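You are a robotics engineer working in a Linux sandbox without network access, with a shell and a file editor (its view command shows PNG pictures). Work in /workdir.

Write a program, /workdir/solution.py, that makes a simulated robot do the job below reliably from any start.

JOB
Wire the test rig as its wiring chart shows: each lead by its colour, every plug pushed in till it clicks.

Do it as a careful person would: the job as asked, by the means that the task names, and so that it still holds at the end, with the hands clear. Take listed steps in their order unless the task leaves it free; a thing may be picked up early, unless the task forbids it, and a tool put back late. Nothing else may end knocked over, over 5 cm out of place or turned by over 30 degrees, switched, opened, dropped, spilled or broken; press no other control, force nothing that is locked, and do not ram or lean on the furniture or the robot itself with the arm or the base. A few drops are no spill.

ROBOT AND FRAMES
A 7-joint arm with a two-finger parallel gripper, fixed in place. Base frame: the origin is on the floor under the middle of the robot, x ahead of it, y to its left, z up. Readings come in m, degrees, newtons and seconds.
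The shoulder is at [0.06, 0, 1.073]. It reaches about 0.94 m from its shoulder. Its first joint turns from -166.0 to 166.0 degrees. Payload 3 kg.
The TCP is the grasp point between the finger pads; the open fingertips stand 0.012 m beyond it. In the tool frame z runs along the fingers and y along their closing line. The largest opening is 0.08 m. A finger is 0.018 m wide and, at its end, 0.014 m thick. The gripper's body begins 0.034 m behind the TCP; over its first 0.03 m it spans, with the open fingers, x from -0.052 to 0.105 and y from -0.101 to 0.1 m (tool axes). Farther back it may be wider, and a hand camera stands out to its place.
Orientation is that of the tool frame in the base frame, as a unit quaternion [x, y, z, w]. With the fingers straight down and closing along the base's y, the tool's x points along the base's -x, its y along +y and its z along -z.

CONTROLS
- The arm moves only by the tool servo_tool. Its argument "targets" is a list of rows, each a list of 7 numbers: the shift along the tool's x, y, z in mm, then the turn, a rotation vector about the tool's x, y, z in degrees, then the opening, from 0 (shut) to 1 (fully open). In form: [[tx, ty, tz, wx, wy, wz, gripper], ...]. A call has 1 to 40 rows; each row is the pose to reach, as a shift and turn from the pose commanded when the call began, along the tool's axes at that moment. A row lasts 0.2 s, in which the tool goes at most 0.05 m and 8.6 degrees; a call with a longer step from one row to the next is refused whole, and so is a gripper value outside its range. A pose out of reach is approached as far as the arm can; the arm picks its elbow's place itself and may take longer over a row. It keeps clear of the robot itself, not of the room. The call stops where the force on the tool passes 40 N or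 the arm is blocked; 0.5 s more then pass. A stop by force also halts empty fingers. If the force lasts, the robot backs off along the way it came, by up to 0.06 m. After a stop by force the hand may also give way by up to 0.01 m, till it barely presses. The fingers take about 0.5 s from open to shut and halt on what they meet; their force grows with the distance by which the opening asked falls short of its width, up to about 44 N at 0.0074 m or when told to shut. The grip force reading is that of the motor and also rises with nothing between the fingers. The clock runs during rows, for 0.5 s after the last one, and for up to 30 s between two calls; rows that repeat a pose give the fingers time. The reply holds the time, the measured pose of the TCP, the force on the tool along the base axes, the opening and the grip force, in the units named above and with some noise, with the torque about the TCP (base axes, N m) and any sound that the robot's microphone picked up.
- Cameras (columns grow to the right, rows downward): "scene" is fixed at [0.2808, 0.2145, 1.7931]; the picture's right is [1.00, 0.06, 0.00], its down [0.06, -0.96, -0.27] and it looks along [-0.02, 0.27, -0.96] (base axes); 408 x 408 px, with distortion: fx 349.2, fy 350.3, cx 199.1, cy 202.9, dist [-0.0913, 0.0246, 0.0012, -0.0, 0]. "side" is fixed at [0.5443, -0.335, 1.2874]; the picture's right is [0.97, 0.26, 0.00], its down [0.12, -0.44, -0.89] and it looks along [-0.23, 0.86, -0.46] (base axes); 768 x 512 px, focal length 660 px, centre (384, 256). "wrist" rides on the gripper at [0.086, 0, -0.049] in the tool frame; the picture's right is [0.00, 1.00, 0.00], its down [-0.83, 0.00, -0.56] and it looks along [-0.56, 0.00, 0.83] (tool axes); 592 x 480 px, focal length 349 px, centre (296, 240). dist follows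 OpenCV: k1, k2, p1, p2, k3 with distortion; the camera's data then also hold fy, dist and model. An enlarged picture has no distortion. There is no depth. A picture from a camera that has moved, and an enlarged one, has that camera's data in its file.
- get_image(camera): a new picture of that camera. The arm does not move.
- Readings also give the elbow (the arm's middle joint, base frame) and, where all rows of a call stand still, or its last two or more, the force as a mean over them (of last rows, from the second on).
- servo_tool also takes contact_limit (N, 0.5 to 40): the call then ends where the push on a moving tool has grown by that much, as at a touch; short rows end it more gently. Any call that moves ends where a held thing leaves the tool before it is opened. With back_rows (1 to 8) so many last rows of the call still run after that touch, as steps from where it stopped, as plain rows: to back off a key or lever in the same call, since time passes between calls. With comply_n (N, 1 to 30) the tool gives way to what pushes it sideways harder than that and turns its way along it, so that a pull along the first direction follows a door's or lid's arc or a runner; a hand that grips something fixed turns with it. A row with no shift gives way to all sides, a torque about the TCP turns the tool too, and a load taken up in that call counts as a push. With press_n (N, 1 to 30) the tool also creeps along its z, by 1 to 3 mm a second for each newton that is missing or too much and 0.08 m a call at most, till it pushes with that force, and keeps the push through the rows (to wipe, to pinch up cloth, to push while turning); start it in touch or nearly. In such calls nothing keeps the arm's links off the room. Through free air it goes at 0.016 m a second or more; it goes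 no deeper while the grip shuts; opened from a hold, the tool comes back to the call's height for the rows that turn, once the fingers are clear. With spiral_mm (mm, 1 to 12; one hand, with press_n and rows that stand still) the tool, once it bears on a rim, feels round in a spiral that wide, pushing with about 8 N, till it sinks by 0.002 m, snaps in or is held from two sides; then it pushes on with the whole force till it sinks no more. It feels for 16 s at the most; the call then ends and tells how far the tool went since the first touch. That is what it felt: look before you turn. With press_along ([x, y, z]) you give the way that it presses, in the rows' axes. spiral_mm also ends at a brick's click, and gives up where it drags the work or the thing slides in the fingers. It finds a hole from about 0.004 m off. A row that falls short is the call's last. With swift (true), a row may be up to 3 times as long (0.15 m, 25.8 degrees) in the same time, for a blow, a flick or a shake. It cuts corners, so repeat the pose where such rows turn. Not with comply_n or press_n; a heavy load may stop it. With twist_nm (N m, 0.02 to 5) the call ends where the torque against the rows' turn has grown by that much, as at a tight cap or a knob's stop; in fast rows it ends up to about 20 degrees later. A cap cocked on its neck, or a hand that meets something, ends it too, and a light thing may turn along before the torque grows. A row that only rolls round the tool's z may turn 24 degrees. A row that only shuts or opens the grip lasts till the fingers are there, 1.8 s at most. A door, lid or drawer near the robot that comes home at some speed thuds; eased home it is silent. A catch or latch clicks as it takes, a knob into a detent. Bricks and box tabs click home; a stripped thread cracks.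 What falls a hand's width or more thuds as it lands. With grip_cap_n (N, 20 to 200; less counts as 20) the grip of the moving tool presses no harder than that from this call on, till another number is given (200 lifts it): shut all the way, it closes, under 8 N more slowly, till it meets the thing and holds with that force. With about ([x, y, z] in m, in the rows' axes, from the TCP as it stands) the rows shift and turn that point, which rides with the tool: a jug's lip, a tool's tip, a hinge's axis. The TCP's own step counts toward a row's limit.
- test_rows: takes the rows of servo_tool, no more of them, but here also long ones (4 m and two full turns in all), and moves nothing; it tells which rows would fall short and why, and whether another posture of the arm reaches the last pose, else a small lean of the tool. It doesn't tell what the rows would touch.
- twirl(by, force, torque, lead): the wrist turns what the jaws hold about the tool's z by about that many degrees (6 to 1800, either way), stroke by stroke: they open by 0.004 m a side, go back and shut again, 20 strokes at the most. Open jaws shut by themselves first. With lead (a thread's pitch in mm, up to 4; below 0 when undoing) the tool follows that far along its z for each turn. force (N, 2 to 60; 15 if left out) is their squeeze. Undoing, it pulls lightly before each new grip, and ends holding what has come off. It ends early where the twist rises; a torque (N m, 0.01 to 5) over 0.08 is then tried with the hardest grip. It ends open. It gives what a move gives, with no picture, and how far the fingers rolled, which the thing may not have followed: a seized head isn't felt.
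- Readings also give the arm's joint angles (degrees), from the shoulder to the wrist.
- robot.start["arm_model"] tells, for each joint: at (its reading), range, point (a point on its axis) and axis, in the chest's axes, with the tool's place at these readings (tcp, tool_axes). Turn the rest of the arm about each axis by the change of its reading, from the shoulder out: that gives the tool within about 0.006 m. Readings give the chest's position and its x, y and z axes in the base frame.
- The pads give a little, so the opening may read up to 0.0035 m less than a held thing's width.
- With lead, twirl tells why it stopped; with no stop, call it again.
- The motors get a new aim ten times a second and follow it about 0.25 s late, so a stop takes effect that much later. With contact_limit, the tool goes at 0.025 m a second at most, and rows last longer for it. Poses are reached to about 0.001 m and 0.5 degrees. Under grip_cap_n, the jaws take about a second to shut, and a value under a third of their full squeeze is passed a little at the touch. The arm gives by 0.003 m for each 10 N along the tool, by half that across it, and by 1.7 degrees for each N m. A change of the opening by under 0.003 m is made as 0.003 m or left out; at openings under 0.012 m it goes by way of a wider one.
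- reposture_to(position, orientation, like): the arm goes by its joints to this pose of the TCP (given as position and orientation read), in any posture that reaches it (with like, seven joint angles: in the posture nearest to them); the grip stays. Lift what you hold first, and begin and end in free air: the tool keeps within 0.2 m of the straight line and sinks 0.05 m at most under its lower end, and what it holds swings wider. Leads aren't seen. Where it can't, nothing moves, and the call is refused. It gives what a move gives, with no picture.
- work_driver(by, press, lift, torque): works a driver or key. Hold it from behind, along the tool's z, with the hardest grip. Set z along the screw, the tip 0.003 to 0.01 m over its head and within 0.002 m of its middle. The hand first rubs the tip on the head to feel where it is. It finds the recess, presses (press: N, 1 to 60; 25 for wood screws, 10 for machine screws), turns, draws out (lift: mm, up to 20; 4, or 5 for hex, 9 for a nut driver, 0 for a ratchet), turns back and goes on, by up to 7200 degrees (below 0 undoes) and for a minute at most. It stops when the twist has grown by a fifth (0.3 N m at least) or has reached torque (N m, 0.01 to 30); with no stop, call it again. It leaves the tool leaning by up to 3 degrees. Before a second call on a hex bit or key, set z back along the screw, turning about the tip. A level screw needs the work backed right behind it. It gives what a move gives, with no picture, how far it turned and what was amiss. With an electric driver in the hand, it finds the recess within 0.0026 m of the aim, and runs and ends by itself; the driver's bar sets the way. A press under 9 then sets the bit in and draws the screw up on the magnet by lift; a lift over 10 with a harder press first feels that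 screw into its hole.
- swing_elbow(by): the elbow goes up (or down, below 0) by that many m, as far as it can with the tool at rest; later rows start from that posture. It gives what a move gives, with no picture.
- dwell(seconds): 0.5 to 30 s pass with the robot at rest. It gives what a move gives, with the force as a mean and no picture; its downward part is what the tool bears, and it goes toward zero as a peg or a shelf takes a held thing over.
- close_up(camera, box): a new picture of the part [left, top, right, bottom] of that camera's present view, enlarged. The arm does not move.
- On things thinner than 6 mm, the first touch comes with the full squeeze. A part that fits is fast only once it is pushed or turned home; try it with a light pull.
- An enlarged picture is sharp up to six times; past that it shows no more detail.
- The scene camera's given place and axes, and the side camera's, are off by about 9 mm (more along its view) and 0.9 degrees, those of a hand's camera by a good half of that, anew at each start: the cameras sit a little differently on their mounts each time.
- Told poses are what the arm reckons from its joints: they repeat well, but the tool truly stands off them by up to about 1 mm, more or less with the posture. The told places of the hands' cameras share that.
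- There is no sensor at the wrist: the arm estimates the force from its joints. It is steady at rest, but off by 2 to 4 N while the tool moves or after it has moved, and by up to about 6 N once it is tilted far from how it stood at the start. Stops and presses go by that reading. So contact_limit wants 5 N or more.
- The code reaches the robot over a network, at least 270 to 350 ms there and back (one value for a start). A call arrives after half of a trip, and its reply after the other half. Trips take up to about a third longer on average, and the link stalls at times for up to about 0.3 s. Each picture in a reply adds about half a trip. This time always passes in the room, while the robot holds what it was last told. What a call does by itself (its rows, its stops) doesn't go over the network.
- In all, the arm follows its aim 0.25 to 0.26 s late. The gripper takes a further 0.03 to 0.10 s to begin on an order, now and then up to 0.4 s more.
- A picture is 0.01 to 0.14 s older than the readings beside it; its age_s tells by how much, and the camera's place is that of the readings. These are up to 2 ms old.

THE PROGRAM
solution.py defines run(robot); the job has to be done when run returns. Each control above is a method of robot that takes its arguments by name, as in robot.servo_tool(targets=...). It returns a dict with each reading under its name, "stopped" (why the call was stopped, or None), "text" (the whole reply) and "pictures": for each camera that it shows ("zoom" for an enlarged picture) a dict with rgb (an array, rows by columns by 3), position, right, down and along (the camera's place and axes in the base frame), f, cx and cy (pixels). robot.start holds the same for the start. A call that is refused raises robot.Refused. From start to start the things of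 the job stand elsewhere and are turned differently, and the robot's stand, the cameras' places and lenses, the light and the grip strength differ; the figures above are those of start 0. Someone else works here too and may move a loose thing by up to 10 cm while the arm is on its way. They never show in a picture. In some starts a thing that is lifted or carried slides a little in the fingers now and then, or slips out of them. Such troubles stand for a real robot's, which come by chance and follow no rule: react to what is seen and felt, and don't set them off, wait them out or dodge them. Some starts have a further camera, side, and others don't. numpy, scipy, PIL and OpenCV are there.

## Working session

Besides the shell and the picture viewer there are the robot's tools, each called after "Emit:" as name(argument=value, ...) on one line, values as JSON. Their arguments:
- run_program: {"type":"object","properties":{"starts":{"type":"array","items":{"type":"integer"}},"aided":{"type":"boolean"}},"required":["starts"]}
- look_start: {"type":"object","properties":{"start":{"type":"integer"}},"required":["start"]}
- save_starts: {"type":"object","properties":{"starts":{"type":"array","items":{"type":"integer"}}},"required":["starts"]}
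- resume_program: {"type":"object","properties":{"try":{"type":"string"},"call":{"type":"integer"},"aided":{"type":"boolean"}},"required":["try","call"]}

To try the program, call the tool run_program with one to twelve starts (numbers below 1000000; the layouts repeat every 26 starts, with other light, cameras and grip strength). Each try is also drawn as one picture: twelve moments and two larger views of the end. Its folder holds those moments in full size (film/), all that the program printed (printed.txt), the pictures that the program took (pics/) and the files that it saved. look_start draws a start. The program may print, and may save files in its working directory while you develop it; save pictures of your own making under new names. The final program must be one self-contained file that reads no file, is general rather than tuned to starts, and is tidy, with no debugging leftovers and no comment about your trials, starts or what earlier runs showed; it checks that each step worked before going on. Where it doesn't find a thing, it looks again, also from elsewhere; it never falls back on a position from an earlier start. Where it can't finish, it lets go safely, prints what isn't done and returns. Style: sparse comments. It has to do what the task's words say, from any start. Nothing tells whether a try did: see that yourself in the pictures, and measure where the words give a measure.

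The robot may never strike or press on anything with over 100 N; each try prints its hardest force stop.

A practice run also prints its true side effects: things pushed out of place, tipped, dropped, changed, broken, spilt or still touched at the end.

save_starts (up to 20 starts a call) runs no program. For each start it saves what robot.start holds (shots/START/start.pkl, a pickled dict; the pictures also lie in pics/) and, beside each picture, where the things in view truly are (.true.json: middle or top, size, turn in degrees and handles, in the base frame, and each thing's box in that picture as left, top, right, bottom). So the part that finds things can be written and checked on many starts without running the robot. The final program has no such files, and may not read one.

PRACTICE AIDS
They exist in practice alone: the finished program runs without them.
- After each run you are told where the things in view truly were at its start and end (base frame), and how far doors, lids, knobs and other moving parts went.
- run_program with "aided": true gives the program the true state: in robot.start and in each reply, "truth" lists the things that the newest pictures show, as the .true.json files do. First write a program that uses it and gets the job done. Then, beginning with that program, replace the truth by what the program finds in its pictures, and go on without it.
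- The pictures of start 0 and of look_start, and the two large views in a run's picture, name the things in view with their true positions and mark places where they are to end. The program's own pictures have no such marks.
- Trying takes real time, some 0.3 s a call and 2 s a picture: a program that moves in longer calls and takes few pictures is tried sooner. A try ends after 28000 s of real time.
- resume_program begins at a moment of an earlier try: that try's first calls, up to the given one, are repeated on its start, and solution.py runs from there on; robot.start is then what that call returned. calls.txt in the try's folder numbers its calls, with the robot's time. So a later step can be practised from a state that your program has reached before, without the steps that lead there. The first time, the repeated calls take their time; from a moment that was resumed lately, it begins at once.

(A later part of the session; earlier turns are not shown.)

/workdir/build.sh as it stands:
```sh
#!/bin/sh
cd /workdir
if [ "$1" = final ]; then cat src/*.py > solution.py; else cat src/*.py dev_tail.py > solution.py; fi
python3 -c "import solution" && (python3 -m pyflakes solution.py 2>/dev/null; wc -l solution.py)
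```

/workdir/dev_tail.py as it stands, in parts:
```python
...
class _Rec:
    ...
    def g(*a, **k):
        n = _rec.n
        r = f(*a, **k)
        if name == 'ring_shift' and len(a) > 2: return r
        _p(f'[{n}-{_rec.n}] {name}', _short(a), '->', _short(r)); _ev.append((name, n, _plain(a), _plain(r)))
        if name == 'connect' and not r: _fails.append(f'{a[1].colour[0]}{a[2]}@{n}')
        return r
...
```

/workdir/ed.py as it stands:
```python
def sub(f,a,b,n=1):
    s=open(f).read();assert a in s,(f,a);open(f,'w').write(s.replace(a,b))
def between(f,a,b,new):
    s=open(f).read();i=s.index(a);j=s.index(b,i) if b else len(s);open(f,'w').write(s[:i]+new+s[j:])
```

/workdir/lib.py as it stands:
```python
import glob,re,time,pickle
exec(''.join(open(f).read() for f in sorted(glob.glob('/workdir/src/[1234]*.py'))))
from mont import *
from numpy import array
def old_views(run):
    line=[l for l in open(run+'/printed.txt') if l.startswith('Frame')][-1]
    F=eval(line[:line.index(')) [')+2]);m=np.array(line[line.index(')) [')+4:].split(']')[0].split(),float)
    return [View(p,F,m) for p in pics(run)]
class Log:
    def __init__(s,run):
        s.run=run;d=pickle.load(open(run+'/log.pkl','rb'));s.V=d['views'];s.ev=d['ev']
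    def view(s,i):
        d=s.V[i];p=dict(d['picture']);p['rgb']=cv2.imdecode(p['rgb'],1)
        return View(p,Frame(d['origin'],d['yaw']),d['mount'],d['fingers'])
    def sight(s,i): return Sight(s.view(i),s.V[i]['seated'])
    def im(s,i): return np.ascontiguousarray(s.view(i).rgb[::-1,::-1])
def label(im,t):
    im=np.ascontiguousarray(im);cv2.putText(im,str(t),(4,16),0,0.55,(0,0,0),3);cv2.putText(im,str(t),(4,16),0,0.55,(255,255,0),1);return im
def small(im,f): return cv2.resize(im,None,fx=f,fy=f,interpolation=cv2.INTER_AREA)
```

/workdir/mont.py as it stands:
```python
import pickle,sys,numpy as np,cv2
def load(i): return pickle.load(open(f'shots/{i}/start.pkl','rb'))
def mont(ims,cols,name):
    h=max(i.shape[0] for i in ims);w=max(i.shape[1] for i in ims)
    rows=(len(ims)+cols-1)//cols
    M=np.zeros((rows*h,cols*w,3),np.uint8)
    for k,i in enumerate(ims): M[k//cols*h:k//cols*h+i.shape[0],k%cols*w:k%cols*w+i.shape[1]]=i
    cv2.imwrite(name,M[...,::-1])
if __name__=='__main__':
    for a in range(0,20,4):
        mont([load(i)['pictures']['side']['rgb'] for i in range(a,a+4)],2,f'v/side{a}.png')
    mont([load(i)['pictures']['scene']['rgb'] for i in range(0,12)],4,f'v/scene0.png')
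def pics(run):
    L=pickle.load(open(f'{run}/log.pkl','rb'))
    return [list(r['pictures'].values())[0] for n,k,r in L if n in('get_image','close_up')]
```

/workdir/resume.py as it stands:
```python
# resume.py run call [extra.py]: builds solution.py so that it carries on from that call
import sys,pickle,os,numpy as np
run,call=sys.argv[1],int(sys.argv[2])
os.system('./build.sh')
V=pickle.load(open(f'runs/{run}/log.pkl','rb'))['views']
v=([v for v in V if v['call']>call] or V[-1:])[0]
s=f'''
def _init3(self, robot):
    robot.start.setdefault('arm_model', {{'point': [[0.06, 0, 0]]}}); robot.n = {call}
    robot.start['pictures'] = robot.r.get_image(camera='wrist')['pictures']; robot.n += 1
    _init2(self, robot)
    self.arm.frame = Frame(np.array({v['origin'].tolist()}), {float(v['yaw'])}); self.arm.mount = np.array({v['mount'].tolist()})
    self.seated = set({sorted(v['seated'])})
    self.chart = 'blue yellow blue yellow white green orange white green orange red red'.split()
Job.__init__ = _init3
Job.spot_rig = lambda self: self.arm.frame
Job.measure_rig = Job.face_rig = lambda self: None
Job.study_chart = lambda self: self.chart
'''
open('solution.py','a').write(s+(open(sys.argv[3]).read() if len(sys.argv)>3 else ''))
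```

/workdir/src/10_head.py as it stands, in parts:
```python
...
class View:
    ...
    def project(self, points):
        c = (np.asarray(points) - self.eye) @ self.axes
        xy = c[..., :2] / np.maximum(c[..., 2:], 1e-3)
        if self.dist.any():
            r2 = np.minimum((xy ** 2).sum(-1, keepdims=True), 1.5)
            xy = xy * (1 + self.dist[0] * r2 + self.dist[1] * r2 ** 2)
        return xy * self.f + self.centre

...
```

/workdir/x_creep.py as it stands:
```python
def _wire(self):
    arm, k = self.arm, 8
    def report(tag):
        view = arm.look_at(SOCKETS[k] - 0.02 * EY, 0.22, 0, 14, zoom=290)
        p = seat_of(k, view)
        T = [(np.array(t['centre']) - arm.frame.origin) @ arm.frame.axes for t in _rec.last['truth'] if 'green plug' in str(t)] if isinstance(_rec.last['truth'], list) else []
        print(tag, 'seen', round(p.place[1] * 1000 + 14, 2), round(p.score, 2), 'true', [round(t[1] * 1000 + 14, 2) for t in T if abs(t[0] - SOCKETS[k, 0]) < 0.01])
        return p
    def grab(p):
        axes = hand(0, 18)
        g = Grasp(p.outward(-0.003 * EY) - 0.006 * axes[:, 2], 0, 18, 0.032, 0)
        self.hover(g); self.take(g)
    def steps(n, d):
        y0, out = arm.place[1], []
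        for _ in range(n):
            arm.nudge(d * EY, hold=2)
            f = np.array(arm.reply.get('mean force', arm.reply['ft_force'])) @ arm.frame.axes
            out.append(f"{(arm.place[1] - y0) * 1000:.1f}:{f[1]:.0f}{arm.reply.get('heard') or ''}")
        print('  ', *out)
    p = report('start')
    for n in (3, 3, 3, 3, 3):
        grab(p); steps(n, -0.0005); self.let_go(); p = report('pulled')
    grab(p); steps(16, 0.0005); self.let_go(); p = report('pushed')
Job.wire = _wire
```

Emit:
resume_program(try="020_start218", call=172, aided=true)

```text
start 218: the program ran to its end; ended at 559 s after 102 calls; force stops 0; side effects: none; picture: runs/024_start218/film.png
truly, at the start (base frame, m): blue lead middle [0.575, 0.483, 0.743]; blue plug middle [0.672, 0.512, 0.746], turned -88.0 degrees; blue plug middle [0.674, 0.46, 0.746], turned -88.0 degrees; yellow lead middle [0.544, 0.399, 0.743]; yellow plug middle [0.652, 0.411, 0.746], turned -93.0 degrees; yellow plug middle [0.634, 0.373, 0.746], turned -90.0 degrees; white lead middle [0.584, 0.304, 0.743]; white plug middle [0.688, 0.309, 0.746], turned -100.0 degrees; white plug middle [0.675, 0.259, 0.746], turned -102.0 degrees; green lead middle [0.535, 0.136, 0.743]; green plug middle [0.628, 0.175, 0.746], turned -82.0 degrees; green plug middle [0.635, 0.123, 0.746], turned -82.0 degrees; orange lead middle [0.566, -0.014, 0.744]; orange plug middle [0.665, 0.034, 0.746], turned -73.0 degrees; orange plug middle [0.657, -0.023, 0.747], turned -76.0 degrees; red lead middle [0.58, -0.094, 0.744]
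truly, at the end (base frame, m): blue lead middle [0.575, 0.483, 0.743]; blue plug middle [0.672, 0.512, 0.746], turned -88.0 degrees; blue plug middle [0.674, 0.46, 0.746], turned -88.0 degrees; yellow lead middle [0.544, 0.399, 0.743]; yellow plug middle [0.652, 0.411, 0.746], turned -93.0 degrees; yellow plug middle [0.634, 0.373, 0.746], turned -90.0 degrees; white lead middle [0.584, 0.304, 0.743]; white plug middle [0.688, 0.309, 0.746], turned -100.0 degrees; white plug middle [0.675, 0.259, 0.746], turned -102.0 degrees; green lead middle [0.644, 0.131, 0.76]; green plug middle [0.731, 0.22, 0.782], turned -90.0 degrees; green plug middle [0.731, 0.04, 0.782], turned -90.0 degrees; orange lead middle [0.648, 0.07, 0.762]; orange plug middle [0.731, 0.168, 0.782], turned -90.0 degrees; orange plug middle [0.731, -0.024, 0.782], turned -90.0 degrees; red lead middle [0.631, -0.073, 0.763]
start seen 0.5 0.47 true [np.float64(0.47)]
   0.0:-1 -0.0:-1 -0.0:2
pulled seen 0.25 0.49 true [np.float64(0.47)]
   -0.1:2 -0.1:2 -0.1:5
pulled seen 0.25 0.48 true [np.float64(0.47)]
   0.0:-1 0.0:2 0.0:2
pulled seen 0.0 0.49 true [np.float64(0.47)]
   0.0:-2 0.0:2 -0.1:2
pulled seen -0.25 0.49 true [np.float64(0.47)]
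   0.0:-2 0.0:2 0.0:2
pulled seen -0.5 0.49 true [np.float64(0.47)]
   -0.0:-5 -0.0:-5 0.1:-8 0.1:-8 0.3:-10 0.3:-10 0.3:-14 0.4:-14 0.4:-18 0.4:-17 0.4:-20 0.4:-20 0.4:-20 0.5:-24 0.5:-28 0.5:-27
pushed seen -0.25 0.46 true [np.float64(0.47)]
seated 5 tows {} fails cpu 2 real 106
```

```bash
cd /workdir && python3 - <<'E'
from ed import *
sub('x_creep.py',"for n in (3, 3, 3, 3, 3):","for n in (7, 10, 13, 16, 19):")
sub('x_creep.py',"""        print('  ', *out)""","""            if 'pop' in str(arm.reply.get('heard')): break
        print('  ', *out)""")
sub('x_creep.py',"p = report('pulled')","p = report('pulled')\n        if 'pop' in arm.sounds: break")
E
python3 resume.py 020_start218 172 x_creep.py
```

```text
1446 solution.py
```

Emit:
resume_program(try="020_start218", call=172, aided=true)

```text
start 218: the program ran to its end; ended at 537 s after 91 calls; force stops 0; side effects: none; picture: runs/025_start218/film.png
truly, at the start (base frame, m): blue lead middle [0.575, 0.483, 0.743]; blue plug middle [0.672, 0.512, 0.746], turned -88.0 degrees; blue plug middle [0.674, 0.46, 0.746], turned -88.0 degrees; yellow lead middle [0.544, 0.399, 0.743]; yellow plug middle [0.652, 0.411, 0.746], turned -93.0 degrees; yellow plug middle [0.634, 0.373, 0.746], turned -90.0 degrees; white lead middle [0.584, 0.304, 0.743]; white plug middle [0.688, 0.309, 0.746], turned -100.0 degrees; white plug middle [0.675, 0.259, 0.746], turned -102.0 degrees; green lead middle [0.535, 0.136, 0.743]; green plug middle [0.628, 0.175, 0.746], turned -82.0 degrees; green plug middle [0.635, 0.123, 0.746], turned -82.0 degrees; orange lead middle [0.566, -0.014, 0.744]; orange plug middle [0.665, 0.034, 0.746], turned -73.0 degrees; orange plug middle [0.657,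 -0.023, 0.747], turned -76.0 degrees; red lead middle [0.58, -0.094, 0.744]
truly, at the end (base frame, m): blue lead middle [0.575, 0.483, 0.743]; blue plug middle [0.672, 0.512, 0.746], turned -88.0 degrees; blue plug middle [0.674, 0.46, 0.746], turned -88.0 degrees; yellow lead middle [0.544, 0.399, 0.743]; yellow plug middle [0.652, 0.411, 0.746], turned -93.0 degrees; yellow plug middle [0.634, 0.373, 0.746], turned -90.0 degrees; white lead middle [0.584, 0.304, 0.743]; white plug middle [0.688, 0.309, 0.746], turned -100.0 degrees; white plug middle [0.675, 0.259, 0.746], turned -102.0 degrees; green lead middle [0.632, 0.168, 0.753]; green plug middle [0.731, 0.22, 0.782], turned -90.0 degrees; green plug middle [0.713, 0.068, 0.747], turned -127.0 degrees; orange lead middle [0.649, 0.071, 0.76]; orange plug middle [0.731, 0.168, 0.782], turned -90.0 degrees; orange plug middle [0.731, -0.024, 0.782], turned -90.0 degrees; red lead middle [0.631, -0.072, 0.762]
start seen 0.5 0.47 true [np.float64(0.47)]
   0.0:-1 0.0:2 0.0:2 0.0:5 0.0:5 -0.6:7 -0.6:6
pulled seen -0.5 0.49 true [np.float64(-0.53)]
   0.0:1 0.0:1 -0.1:5 -0.1:5 -0.5:6 -0.6:6 -0.8:7 -1.4:7 -1.7:7 -3.2:7
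pulled seen -3.25 0.5 true [np.float64(-3.53)]
   0.0:-3 0.0:1 -0.1:1 -0.1:4 -0.1:4 -2.0:2 -2.0:2 -3.4:0 -4.5:-3pop
pulled seen -7.21 0.2 true []
   0.0:-1 1.3:-1 1.3:-1 2.3:-2 2.3:-2 3.2:-1 3.2:-1 4.5:-2 4.5:-2 5.5:-2 5.5:-2 6.3:-2 6.4:-2 7.5:-1 8.4:-1 8.4:-1
pushed seen -6.76 0.19 true []
seated 5 tows {} fails cpu 3 real 101
```

```bash
cd /workdir && python3 - <<'E'
from lib import *
ims=[]
for s,ns in ((229,(229,353,395,467)),(231,(240,275))):
    A=Log(f'runs/022_start{s}')
    for n in ns:
        e=[e for e in A.ev if e[0]=='plan' and n<e[1]<n+12 and e[3]][-1]
        i=e[2][3][0][1];v=A.view(i);g=e[3][1];im=v.rgb.copy()
        a,b=[tuple(int(c) for c in v.project(p)) for p in (g['place'],g['tow_to'][0])]
        cv2.arrowedLine(im,a,b,(255,0,255),1,tipLength=0.05);cv2.circle(im,a,5,(255,0,255),1)
        ims.append(label(im[::-1,::-1],f'{s}@{n}'))
mont(ims,3,'v/a.png')
from collections import Counter
for r in sorted(glob.glob('runs/02[02]_*')):
    t=open(r+'/trace.txt').read().split('\n');c=Counter();n=0
    for l in t:
        if ' insert [' in l:n=0
        if ' press [' in l or ' nudge [' in l:n+=1
        if 'snap' in l:c[n]+=1
    print(r[-3:],dict(c),end='; ')
E
```

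```text
214 {2: 9, 4: 1, 3: 1, 1: 1}; 216 {2: 7, 3: 4, 1: 1}; 217 {3: 2, 2: 9, 1: 1}; 218 {2: 7, 1: 1, 3: 4}; 219 {2: 11, 3: 1}; 220 {3: 5, 2: 6, 4: 1}; 222 {2: 8, 3: 2, 1: 2}; 224 {2: 8, 1: 4}; 225 {2: 8, 1: 3, 3: 1}; 226 {3: 4, 2: 8}; 227 {2: 9, 3: 1, 1: 2}; 228 {2: 8, 1: 3, 3: 1}; 229 {2: 7, 1: 4, 3: 1}; 230 {1: 2, 2: 7, 3: 3}; 231 {2: 6, 1: 2, 3: 4}; 232 {2: 5, 3: 5, 1: 2}; 233 {1: 2, 2: 8, 4: 1, 3: 1}; 235 {2: 8, 3: 3, 1: 1}; 236 {2: 11, 3: 1}; 238 {3: 5, 2: 6, 1: 1}; 244 {2: 5, 3: 6, 1: 1}; 247 {2: 10, 3: 2}; 
```

View /workdir/v/a.png

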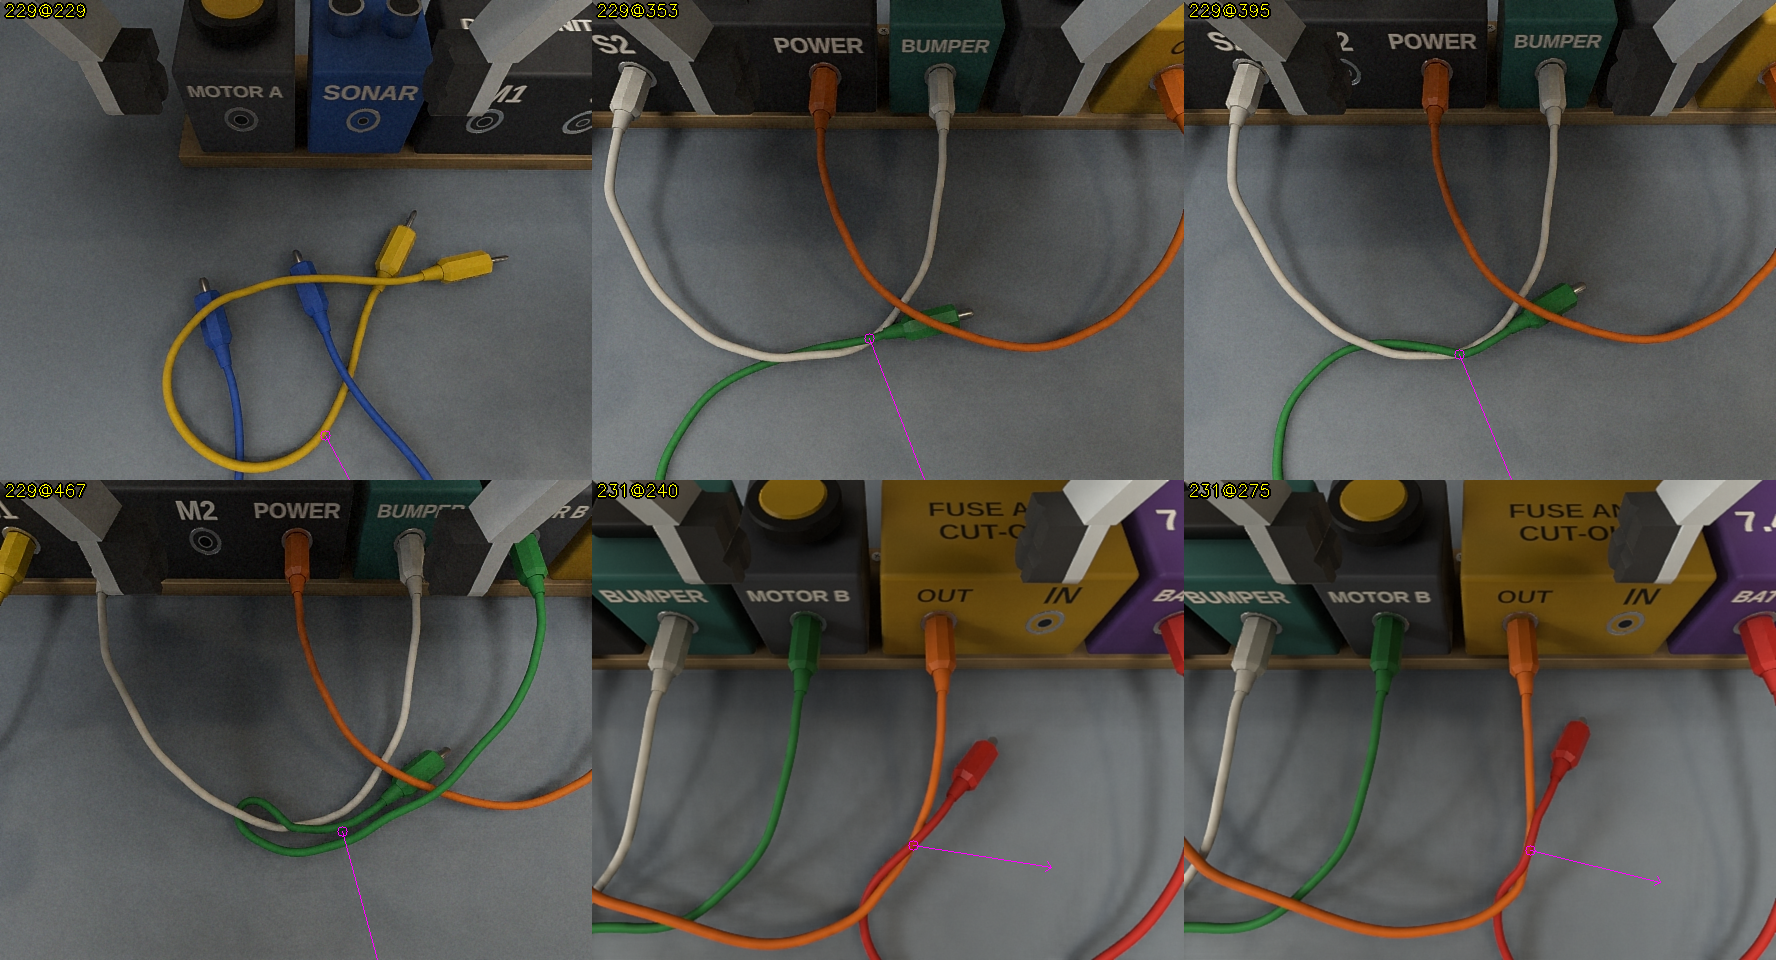

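```bash
cd /workdir && cat build.sh && wc -l src/*.py && cat src/10_head.py src/40_grasps.py
```

```text
#!/bin/sh
cd /workdir
if [ "$1" = final ]; then cat src/*.py > solution.py; else cat src/*.py dev_tail.py > solution.py; fi
python3 -c "import solution" && (python3 -m pyflakes solution.py 2>/dev/null; wc -l solution.py)
  134 src/10_head.py
  118 src/20_rig.py
   48 src/25_chart.py
  265 src/30_plugs.py
   99 src/35_held.py
  171 src/40_grasps.py
  138 src/50_arm.py
  387 src/60_job.py
 1360 total
"""Wires the test rig as its chart shows.

Once the rig is found, all places are in its frame: x along the row of sockets,
y into the sockets, z up, with the origin on the table under the first socket.
"""
import itertools
from collections import Counter
from dataclasses import dataclass, replace

import cv2
import numpy as np
from scipy import ndimage
from scipy.optimize import least_squares, minimize
from scipy.spatial.transform import Rotation

MM = 0.001
EX, EY, EZ = np.eye(3)

# The rig as it is built: sockets, outline, and the coloured parts on its top.
SOCKETS = np.array([[x, 0, 42.4] for x in (0, 64, 128, 180, 232, 284, 336, 400, 464, 528, 580, 644)]) * MM
RIG_MIDDLE = 0.322
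RIG_MARKS = [("yellow", (0, 31, 83), 24), ("blue", (64, 22, 66), 52), ("teal", (400, 20, 64), 44),
             ("yellow", (464, 31, 83), 24), ("yellow", (554, 22, 66), 84), ("purple", (644, 22, 66), 58)]
MARK_HUES = {"yellow": (46, 13, 0.55), "blue": (220, 14, 0.55), "teal": (170, 24, 0.3), "purple": (272, 26, 0.33)}

# Leads by colour: hue in degrees; its spread and the saturations from doubtful to sure; length of the pin.
HUES = {"red": 1, "orange": 22, "yellow": 46, "green": 130, "blue": 222}
VIVID = {"red": (10, 0.28, 0.5), "orange": (11, 0.28, 0.52), "yellow": (13, 0.26, 0.5),
         "green": (36, 0.22, 0.4), "blue": (20, 0.38, 0.54)}
PIN = {"red": 0.0095, "orange": 0.0095, "green": 0.0095, "blue": 0.0095, "yellow": 0.014, "white": 0.014}
BODY_HALF, BODY_RADIUS = 0.014, 0.0065

# The arm, and the hand in the tool's frame.
FULL_STRETCH, WRIST_BACK, WRIST_ASIDE = 0.719, 0.207, 0.088
WIDE = 0.08
FINGER = np.array([[x, y, z] for x in (-10, 10) for y, z in ((0, 12), (15, 12), (0, -25), (38, -25))]) * MM
CAMERA_AT = np.array([0.086, 0, -0.049])
CAMERA_ALONG = np.array([-0.56, 0, 0.8285])


class Unfinished(Exception):
    """The job can't be carried on."""


def unit(v):
    return np.asarray(v, float) / np.linalg.norm(v)


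def turn(axis, degrees):
    return Rotation.from_euler(axis, degrees, degrees=True).as_matrix()


def hand(yaw=0.0, tilt=0.0):
    """Tool axes: fingers down, the camera looking along yaw, the hand leaning back by tilt."""
    return turn("z", yaw) @ turn("x", tilt) @ np.array([-EY, -EX, -EZ]).T


def heading(axis):
    return float(np.degrees(np.arctan2(-axis[0], axis[1])))


def tilt_of(axes):
    return float(-np.degrees(np.arcsin(axes[2, 0])))


def hsv(rgb):
    return np.moveaxis(cv2.cvtColor(np.asarray(rgb, np.float32) / 255, cv2.COLOR_RGB2HSV), -1, 0)


def hue_gap(a, b):
    return np.abs((a - b + 180) % 360 - 180)


def colour_name(rgb, pale):
    hue, saturation, _ = hsv(np.reshape(rgb, (1, 1, 3))).ravel()
    return "white" if saturation < pale else min(HUES, key=lambda c: hue_gap(hue, HUES[c]))


@dataclass
class Frame:
    origin: np.ndarray
    yaw: float

    @property
    def axes(self):
        return turn("z", self.yaw)

    def outward(self, points):
        return self.origin + points @ self.axes.T

    def then(self, step):
        return Frame(self.outward(np.asarray(step[:3])), self.yaw + step[3])


class View:
    """A picture with its camera, placed in a frame; mount is the camera's shift and turn on its mount."""

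    def __init__(self, picture, frame, mount=np.zeros(6), fingers=()):
        self.picture, self.fingers = picture, list(fingers)
        self.rgb = np.ascontiguousarray(picture["rgb"], np.uint8)
        axes = frame.axes.T @ np.array([picture["right"], picture["down"], picture["along"]], float).T
        self.eye = (np.asarray(picture["position"]) - frame.origin) @ frame.axes + axes @ mount[:3]
        self.axes = axes @ Rotation.from_rotvec(mount[3:]).as_matrix()
        self.f = np.array([picture["f"], picture.get("fy", picture["f"])], float)
        self.centre = np.array([picture["cx"], picture["cy"]], float) - 0.5
        self.dist = np.asarray(picture.get("dist", np.zeros(5)), float)

    def project(self, points):
        c = (np.asarray(points) - self.eye) @ self.axes
        xy = c[..., :2] / np.maximum(c[..., 2:], 1e-3)
        if self.dist.any():
            r2 = np.minimum((xy ** 2).sum(-1, keepdims=True), 1.5)
            xy = xy * (1 + self.dist[0] * r2 + self.dist[1] * r2 ** 2)
        return xy * self.f + self.centre

    def rays(self, pixels):
        lens = np.array([[self.f[0], 0, self.centre[0]], [0, self.f[1], self.centre[1]], [0, 0, 1]])
        xy = cv2.undistortPoints(np.asarray(pixels, float).reshape(-1, 1, 2), lens, self.dist)[:, 0]
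        return np.c_[xy, np.ones(len(xy))] @ self.axes.T

    def sample(self, points, image=None):
        """The picture (or an image of its size) at a grid of places."""
        uv = self.project(points).astype(np.float32)
        return cv2.remap(self.rgb if image is None else image, uv[..., 0], uv[..., 1], cv2.INTER_LINEAR)

    def shows(self, points, margin=0):
        uv = self.project(points)
        return ((uv >= margin) & (uv <= np.array(self.rgb.shape[1::-1]) - 1 - margin)).all(-1)


def grid(origin, across, down, columns, rows):
    return origin + np.asarray(columns)[None, :, None] * across + np.asarray(rows)[:, None, None] * down


# ---------------------------------------------------------------- grasps

def slab(x, y, z):
    return grid(z * EZ, EX, EY, np.linspace(*x), np.linspace(*y)).reshape(-1, 3) * MM


HAND_UNDERSIDE = np.r_[slab((-21, 21, 5), (-102, 102, 25), -34), slab((68, 115, 5), (-14, 14, 4), -38),
                       slab((-52, -28, 3), (-30, 30, 5), -58), slab((-32, 32, 3), (-104, 104, 9), -56),
                       slab((-10, 10, 3), (-46, 46, 12), -26), slab((-10, 10, 3), (-30, 30, 7), 3)]
LEAST_SLANT, MOST_SLANT = -5, 28  # of the hand to a plug that it is to push in


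@dataclass
class Grasp:
    place: np.ndarray
    yaw: float
    tilt: float
    opening: float
    cost: float
    tow_to: tuple = None  # (place, yaw) of the hand, where the grasp only serves to draw the plug clear

    @property
    def axes(self):
        return hand(self.yaw, self.tilt)


def hand_fits(place, axes, seated):
    """Whether the hand keeps off the table, the rig and the plugs in it."""
    x, y, z = (place + HAND_UNDERSIDE @ axes.T).T
    height = np.select([y > 0.05, y > 0.004, y > -0.004, y > -0.008], [0.2, 0.09, 0.076, 0.015], 0.003)
    for k in seated:
        height = np.maximum(height, (np.abs(x - SOCKETS[k, 0]) < 0.008) * (y > -0.034) * 0.0495)
    return bool((z > height).all())


def grip_place(point, yaw, tilt, clearance=0.001):
    lowest = clearance + 0.012 * np.cos(np.radians(tilt)) + 0.009 * abs(np.sin(np.radians(tilt)))
    down = hand(yaw, tilt)[:, 2]
    return point + down * max(lowest - point[2], 0.003) / down[2]


def plain_grasp_fits(plug, seated):
    return abs(plug.yaw) < 80 and hand_fits(grip_place(plug.place, plug.yaw, 14), hand(plug.yaw, 14), seated)


def crowding(plug, points):
    """From 0 to 1, how near these points of leads come to where the fingers would go."""
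    aside, ahead, _ = np.abs((points - plug.place) @ turn("z", plug.yaw)).T
    gap = np.hypot(np.maximum(aside - 0.015, 0) * 0.8, np.maximum(ahead - 0.008, 0)).min(initial=1)
    return np.exp(-(gap / 0.015) ** 2)


def hanging(sockets):
    """Roughly where a lead hangs from one socket or between two."""
    a, x = np.linspace(0, np.pi, 80), SOCKETS[sockets, 0]
    out = np.sin(a) ** 0.8
    return np.c_[x.mean() + np.ptp(x) / 2 * np.cos(a), -0.038 - (0.144 - 0.25 * np.ptp(x)) * out, 0.042 - 0.04 * out]


def hindrance(plug, sockets):
    """How much a lead in these sockets would be in the way of taking the plug."""
    covered = crowding(plug, hanging(sockets))
    return covered + 0.6 * (not plain_grasp_fits(plug, sockets)) if plain_grasp_fits(plug, ()) else 3 * covered


def first_lead(plugs, lying, chart):
    """The colour to begin with, so that the leads get in each other's way as little as may be."""
    colours = sorted({p.colour for p in plugs})
    cost = Counter()
    for first, later in itertools.permutations(colours, 2):
        cost[first, later] = 0.01 * (chart.index(first) < chart.index(later))
        for plug in plugs:
            if plug.colour == first:
                cost[first, later] += 1.5 * crowding(plug, lying[later])
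            elif plug.colour == later:
                cost[first, later] += hindrance(plug, [k for k, c in enumerate(chart) if c == first])
    return min(itertools.permutations(colours), key=lambda o: sum(map(cost.get, itertools.combinations(o, 2))))[0]


def free_spots(plug, obstacles, seated, spare_reach):
    """(cost, plug) for places near by where the plug could lie and be easy to take."""
    spots = []
    for aside, y in itertools.product(np.arange(-0.09, 0.1, 0.015), np.arange(-0.06, -0.2, -0.015)):
        spot = Plug(plug.colour, np.array([plug.place[0] + aside, y, BODY_RADIUS]), 0.0)
        if spare_reach(spot.place, hand(0, 12)) > 0.005 and plain_grasp_fits(spot, seated):
            spots.append((2 * crowding(spot, obstacles) + 5 * np.linalg.norm(spot.place - plug.place), spot))
    return sorted(spots, key=lambda s: s[0])


class Planner:
    """Weighs the ways of taking hold of a plug, or of its cable, among the leads round it."""

    def __init__(self, plug, sights, seated, spare_reach, tried):
        self.plug, self.seated, self.spare_reach, self.tried = plug, seated, spare_reach, tried
        points, own = clutter_round(plug, sights)
        self.trail = follow_cable(plug, points[own])
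        line = np.array([plug.outward(-0.018 * EY)] + [place for place, _ in self.trail])
        tail = own & (np.linalg.norm((points[:, None] - line) * [1, 1, 0.4], axis=2).min(1) < 0.0075)
        self.clutter, self.own = points[~tail], own[~tail]

    def hold(self, point, yaw, swing, tilt, clearance, lanes):
        """The best grasp of a point with the hand set so, over (opening, shift aside) lanes in mm; None if none."""
        yaw = (yaw + swing + 180) % 360 - 180
        narrowest = min(opening - 2 * abs(shift) for opening, shift in lanes) + 21 * np.tan(np.radians(abs(swing)))
        clearance = max(clearance, point[2] - BODY_RADIUS - 0.001)
        place, axes = grip_place(point, yaw, tilt, clearance), hand(yaw, tilt)
        if not -80 < yaw < 150 or not hand_fits(place, axes, self.seated) or self.spare_reach(place, axes) < 0.004:
            return None
        ahead, aside, up = ((place - self.clutter) @ axes).T / MM
        weight = ramp(np.abs(ahead), 12, 8) * (self.clutter[:, 2] > clearance)
        grasps = []
        for opening, shift in lanes:
            opening = max(opening, narrowest + 2 * abs(shift))
            out = np.abs(aside - shift) - opening / 2
            under = weight @ ramp(out, 16, 12)
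            brushed = (weight * (1 + 4 * self.own)) @ ramp(out - 1.3 * np.clip(up - 6, 0, 16), 17, 11)
            cost = min(under / 15, 3) + under / 150 + brushed / 200 + (abs(opening - lanes[0][0]) + abs(shift)) / 30
            at = place - shift * MM * axes[:, 1]
            cost += 2 * sum(np.linalg.norm(at - g.place) < 0.008 and hue_gap(yaw, g.yaw) < 20 for g in self.tried)
            grasps.append(Grasp(at, yaw, tilt, opening * MM, cost))
        return min(grasps, key=lambda g: g.cost)

    def cheapest(self, options, lanes):
        best = None
        for cost, *setting in sorted(options, key=lambda o: o[0]):
            if best and cost >= best.cost:
                break
            grasp = self.hold(*setting, lanes)
            if grasp and (not best or grasp.cost + cost < best.cost):
                best = replace(grasp, cost=grasp.cost + cost)
        return best

    def direct(self, socket):
        """A grasp of the plug's body with which it can go into the socket."""
        plug, options = self.plug, []
        for tilt in (12, 17, 21, 6, 0, -8, -16):
            slant = tilt - plug.pitch
            at_socket = SOCKETS[socket] - 0.016 * EY - 0.008 * hand(0, slant)[:, 2]
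            if LEAST_SLANT + 3 < slant < MOST_SLANT - 3 and self.spare_reach(at_socket, hand(0, slant)) > 0.008:
                options += [(abs(swing) / 22 + abs(slant - 12) / 20 + abs(along + 2) / 14 + (clearance - 1) / 3,
                             plug.outward(along * MM * EY), plug.yaw, swing, tilt, clearance * MM)
                            for swing in (0, 10, -10, 20, -20, 30, -30, 40, -40) for along in (-2, -7, 3)
                            for clearance in ((1, 4.5) if tilt == 0 else (1,))]
        return self.cheapest(options, ((26, 0), (18, 0), (22, -3), (22, 3), (32, -7), (32, 7)))

    def tow(self, obstacles):
        """A grasp of the plug or its cable, and where to draw it so that the plug lies clear."""
        plug, tows = self.plug, []
        obstacles = np.r_[obstacles, self.clutter[::4]]
        spots = [s for s in free_spots(plug, obstacles, self.seated, self.spare_reach)
                 if np.linalg.norm(s[1].place - plug.place) > 0.02][:40]
        for n, (point, yaw) in enumerate([(plug.place, plug.yaw)] + self.trail[:-1]):
            options = [(abs(swing) / 50 + abs(tilt - 4) / 30 + n / 25, point, yaw + flip, swing, tilt, 0.0003)
                       for swing in (0, 20, -20, 40, -40) for flip in (0, 180) for tilt in (4, 12, 20, -10)]
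            grasp = self.cheapest(options, ((16, 0), (10, 0), (16, 4), (16, -4)) if n else ((28, 0), (19, 0)))
            for cost, spot in spots if grasp else ():
                swing = np.clip(grasp.yaw - plug.yaw, -80, 150) - grasp.yaw
                end = (spot.place + turn("z", swing) @ (grasp.place - plug.place)) * [1, 1, 0]
                end[2] = grip_place(spot.place, 0, grasp.tilt)[2]
                if end[1] < -0.25 or not all(
                        hand_fits(grasp.place + t * (end - grasp.place), hand(grasp.yaw + t * swing, grasp.tilt),
                                  self.seated) for t in (0.25, 0.5, 0.75, 1)):
                    continue
                way = np.linspace(grasp.place, end, 8)[1:, None, :2]
                met = np.linalg.norm((obstacles[:, :2] - way) * [0.6, 1], axis=2).min(1, initial=1) < 0.012
                pushed = np.maximum.accumulate(met).mean() * np.linalg.norm(end - grasp.place)
                lag = n * abs(spot.place[0] - plug.place[0])
                tows.append(replace(grasp, cost=grasp.cost + cost + 10 * pushed + lag, tow_to=(end, grasp.yaw + swing)))
        return min(tows, key=lambda g: g.cost, default=None)
```

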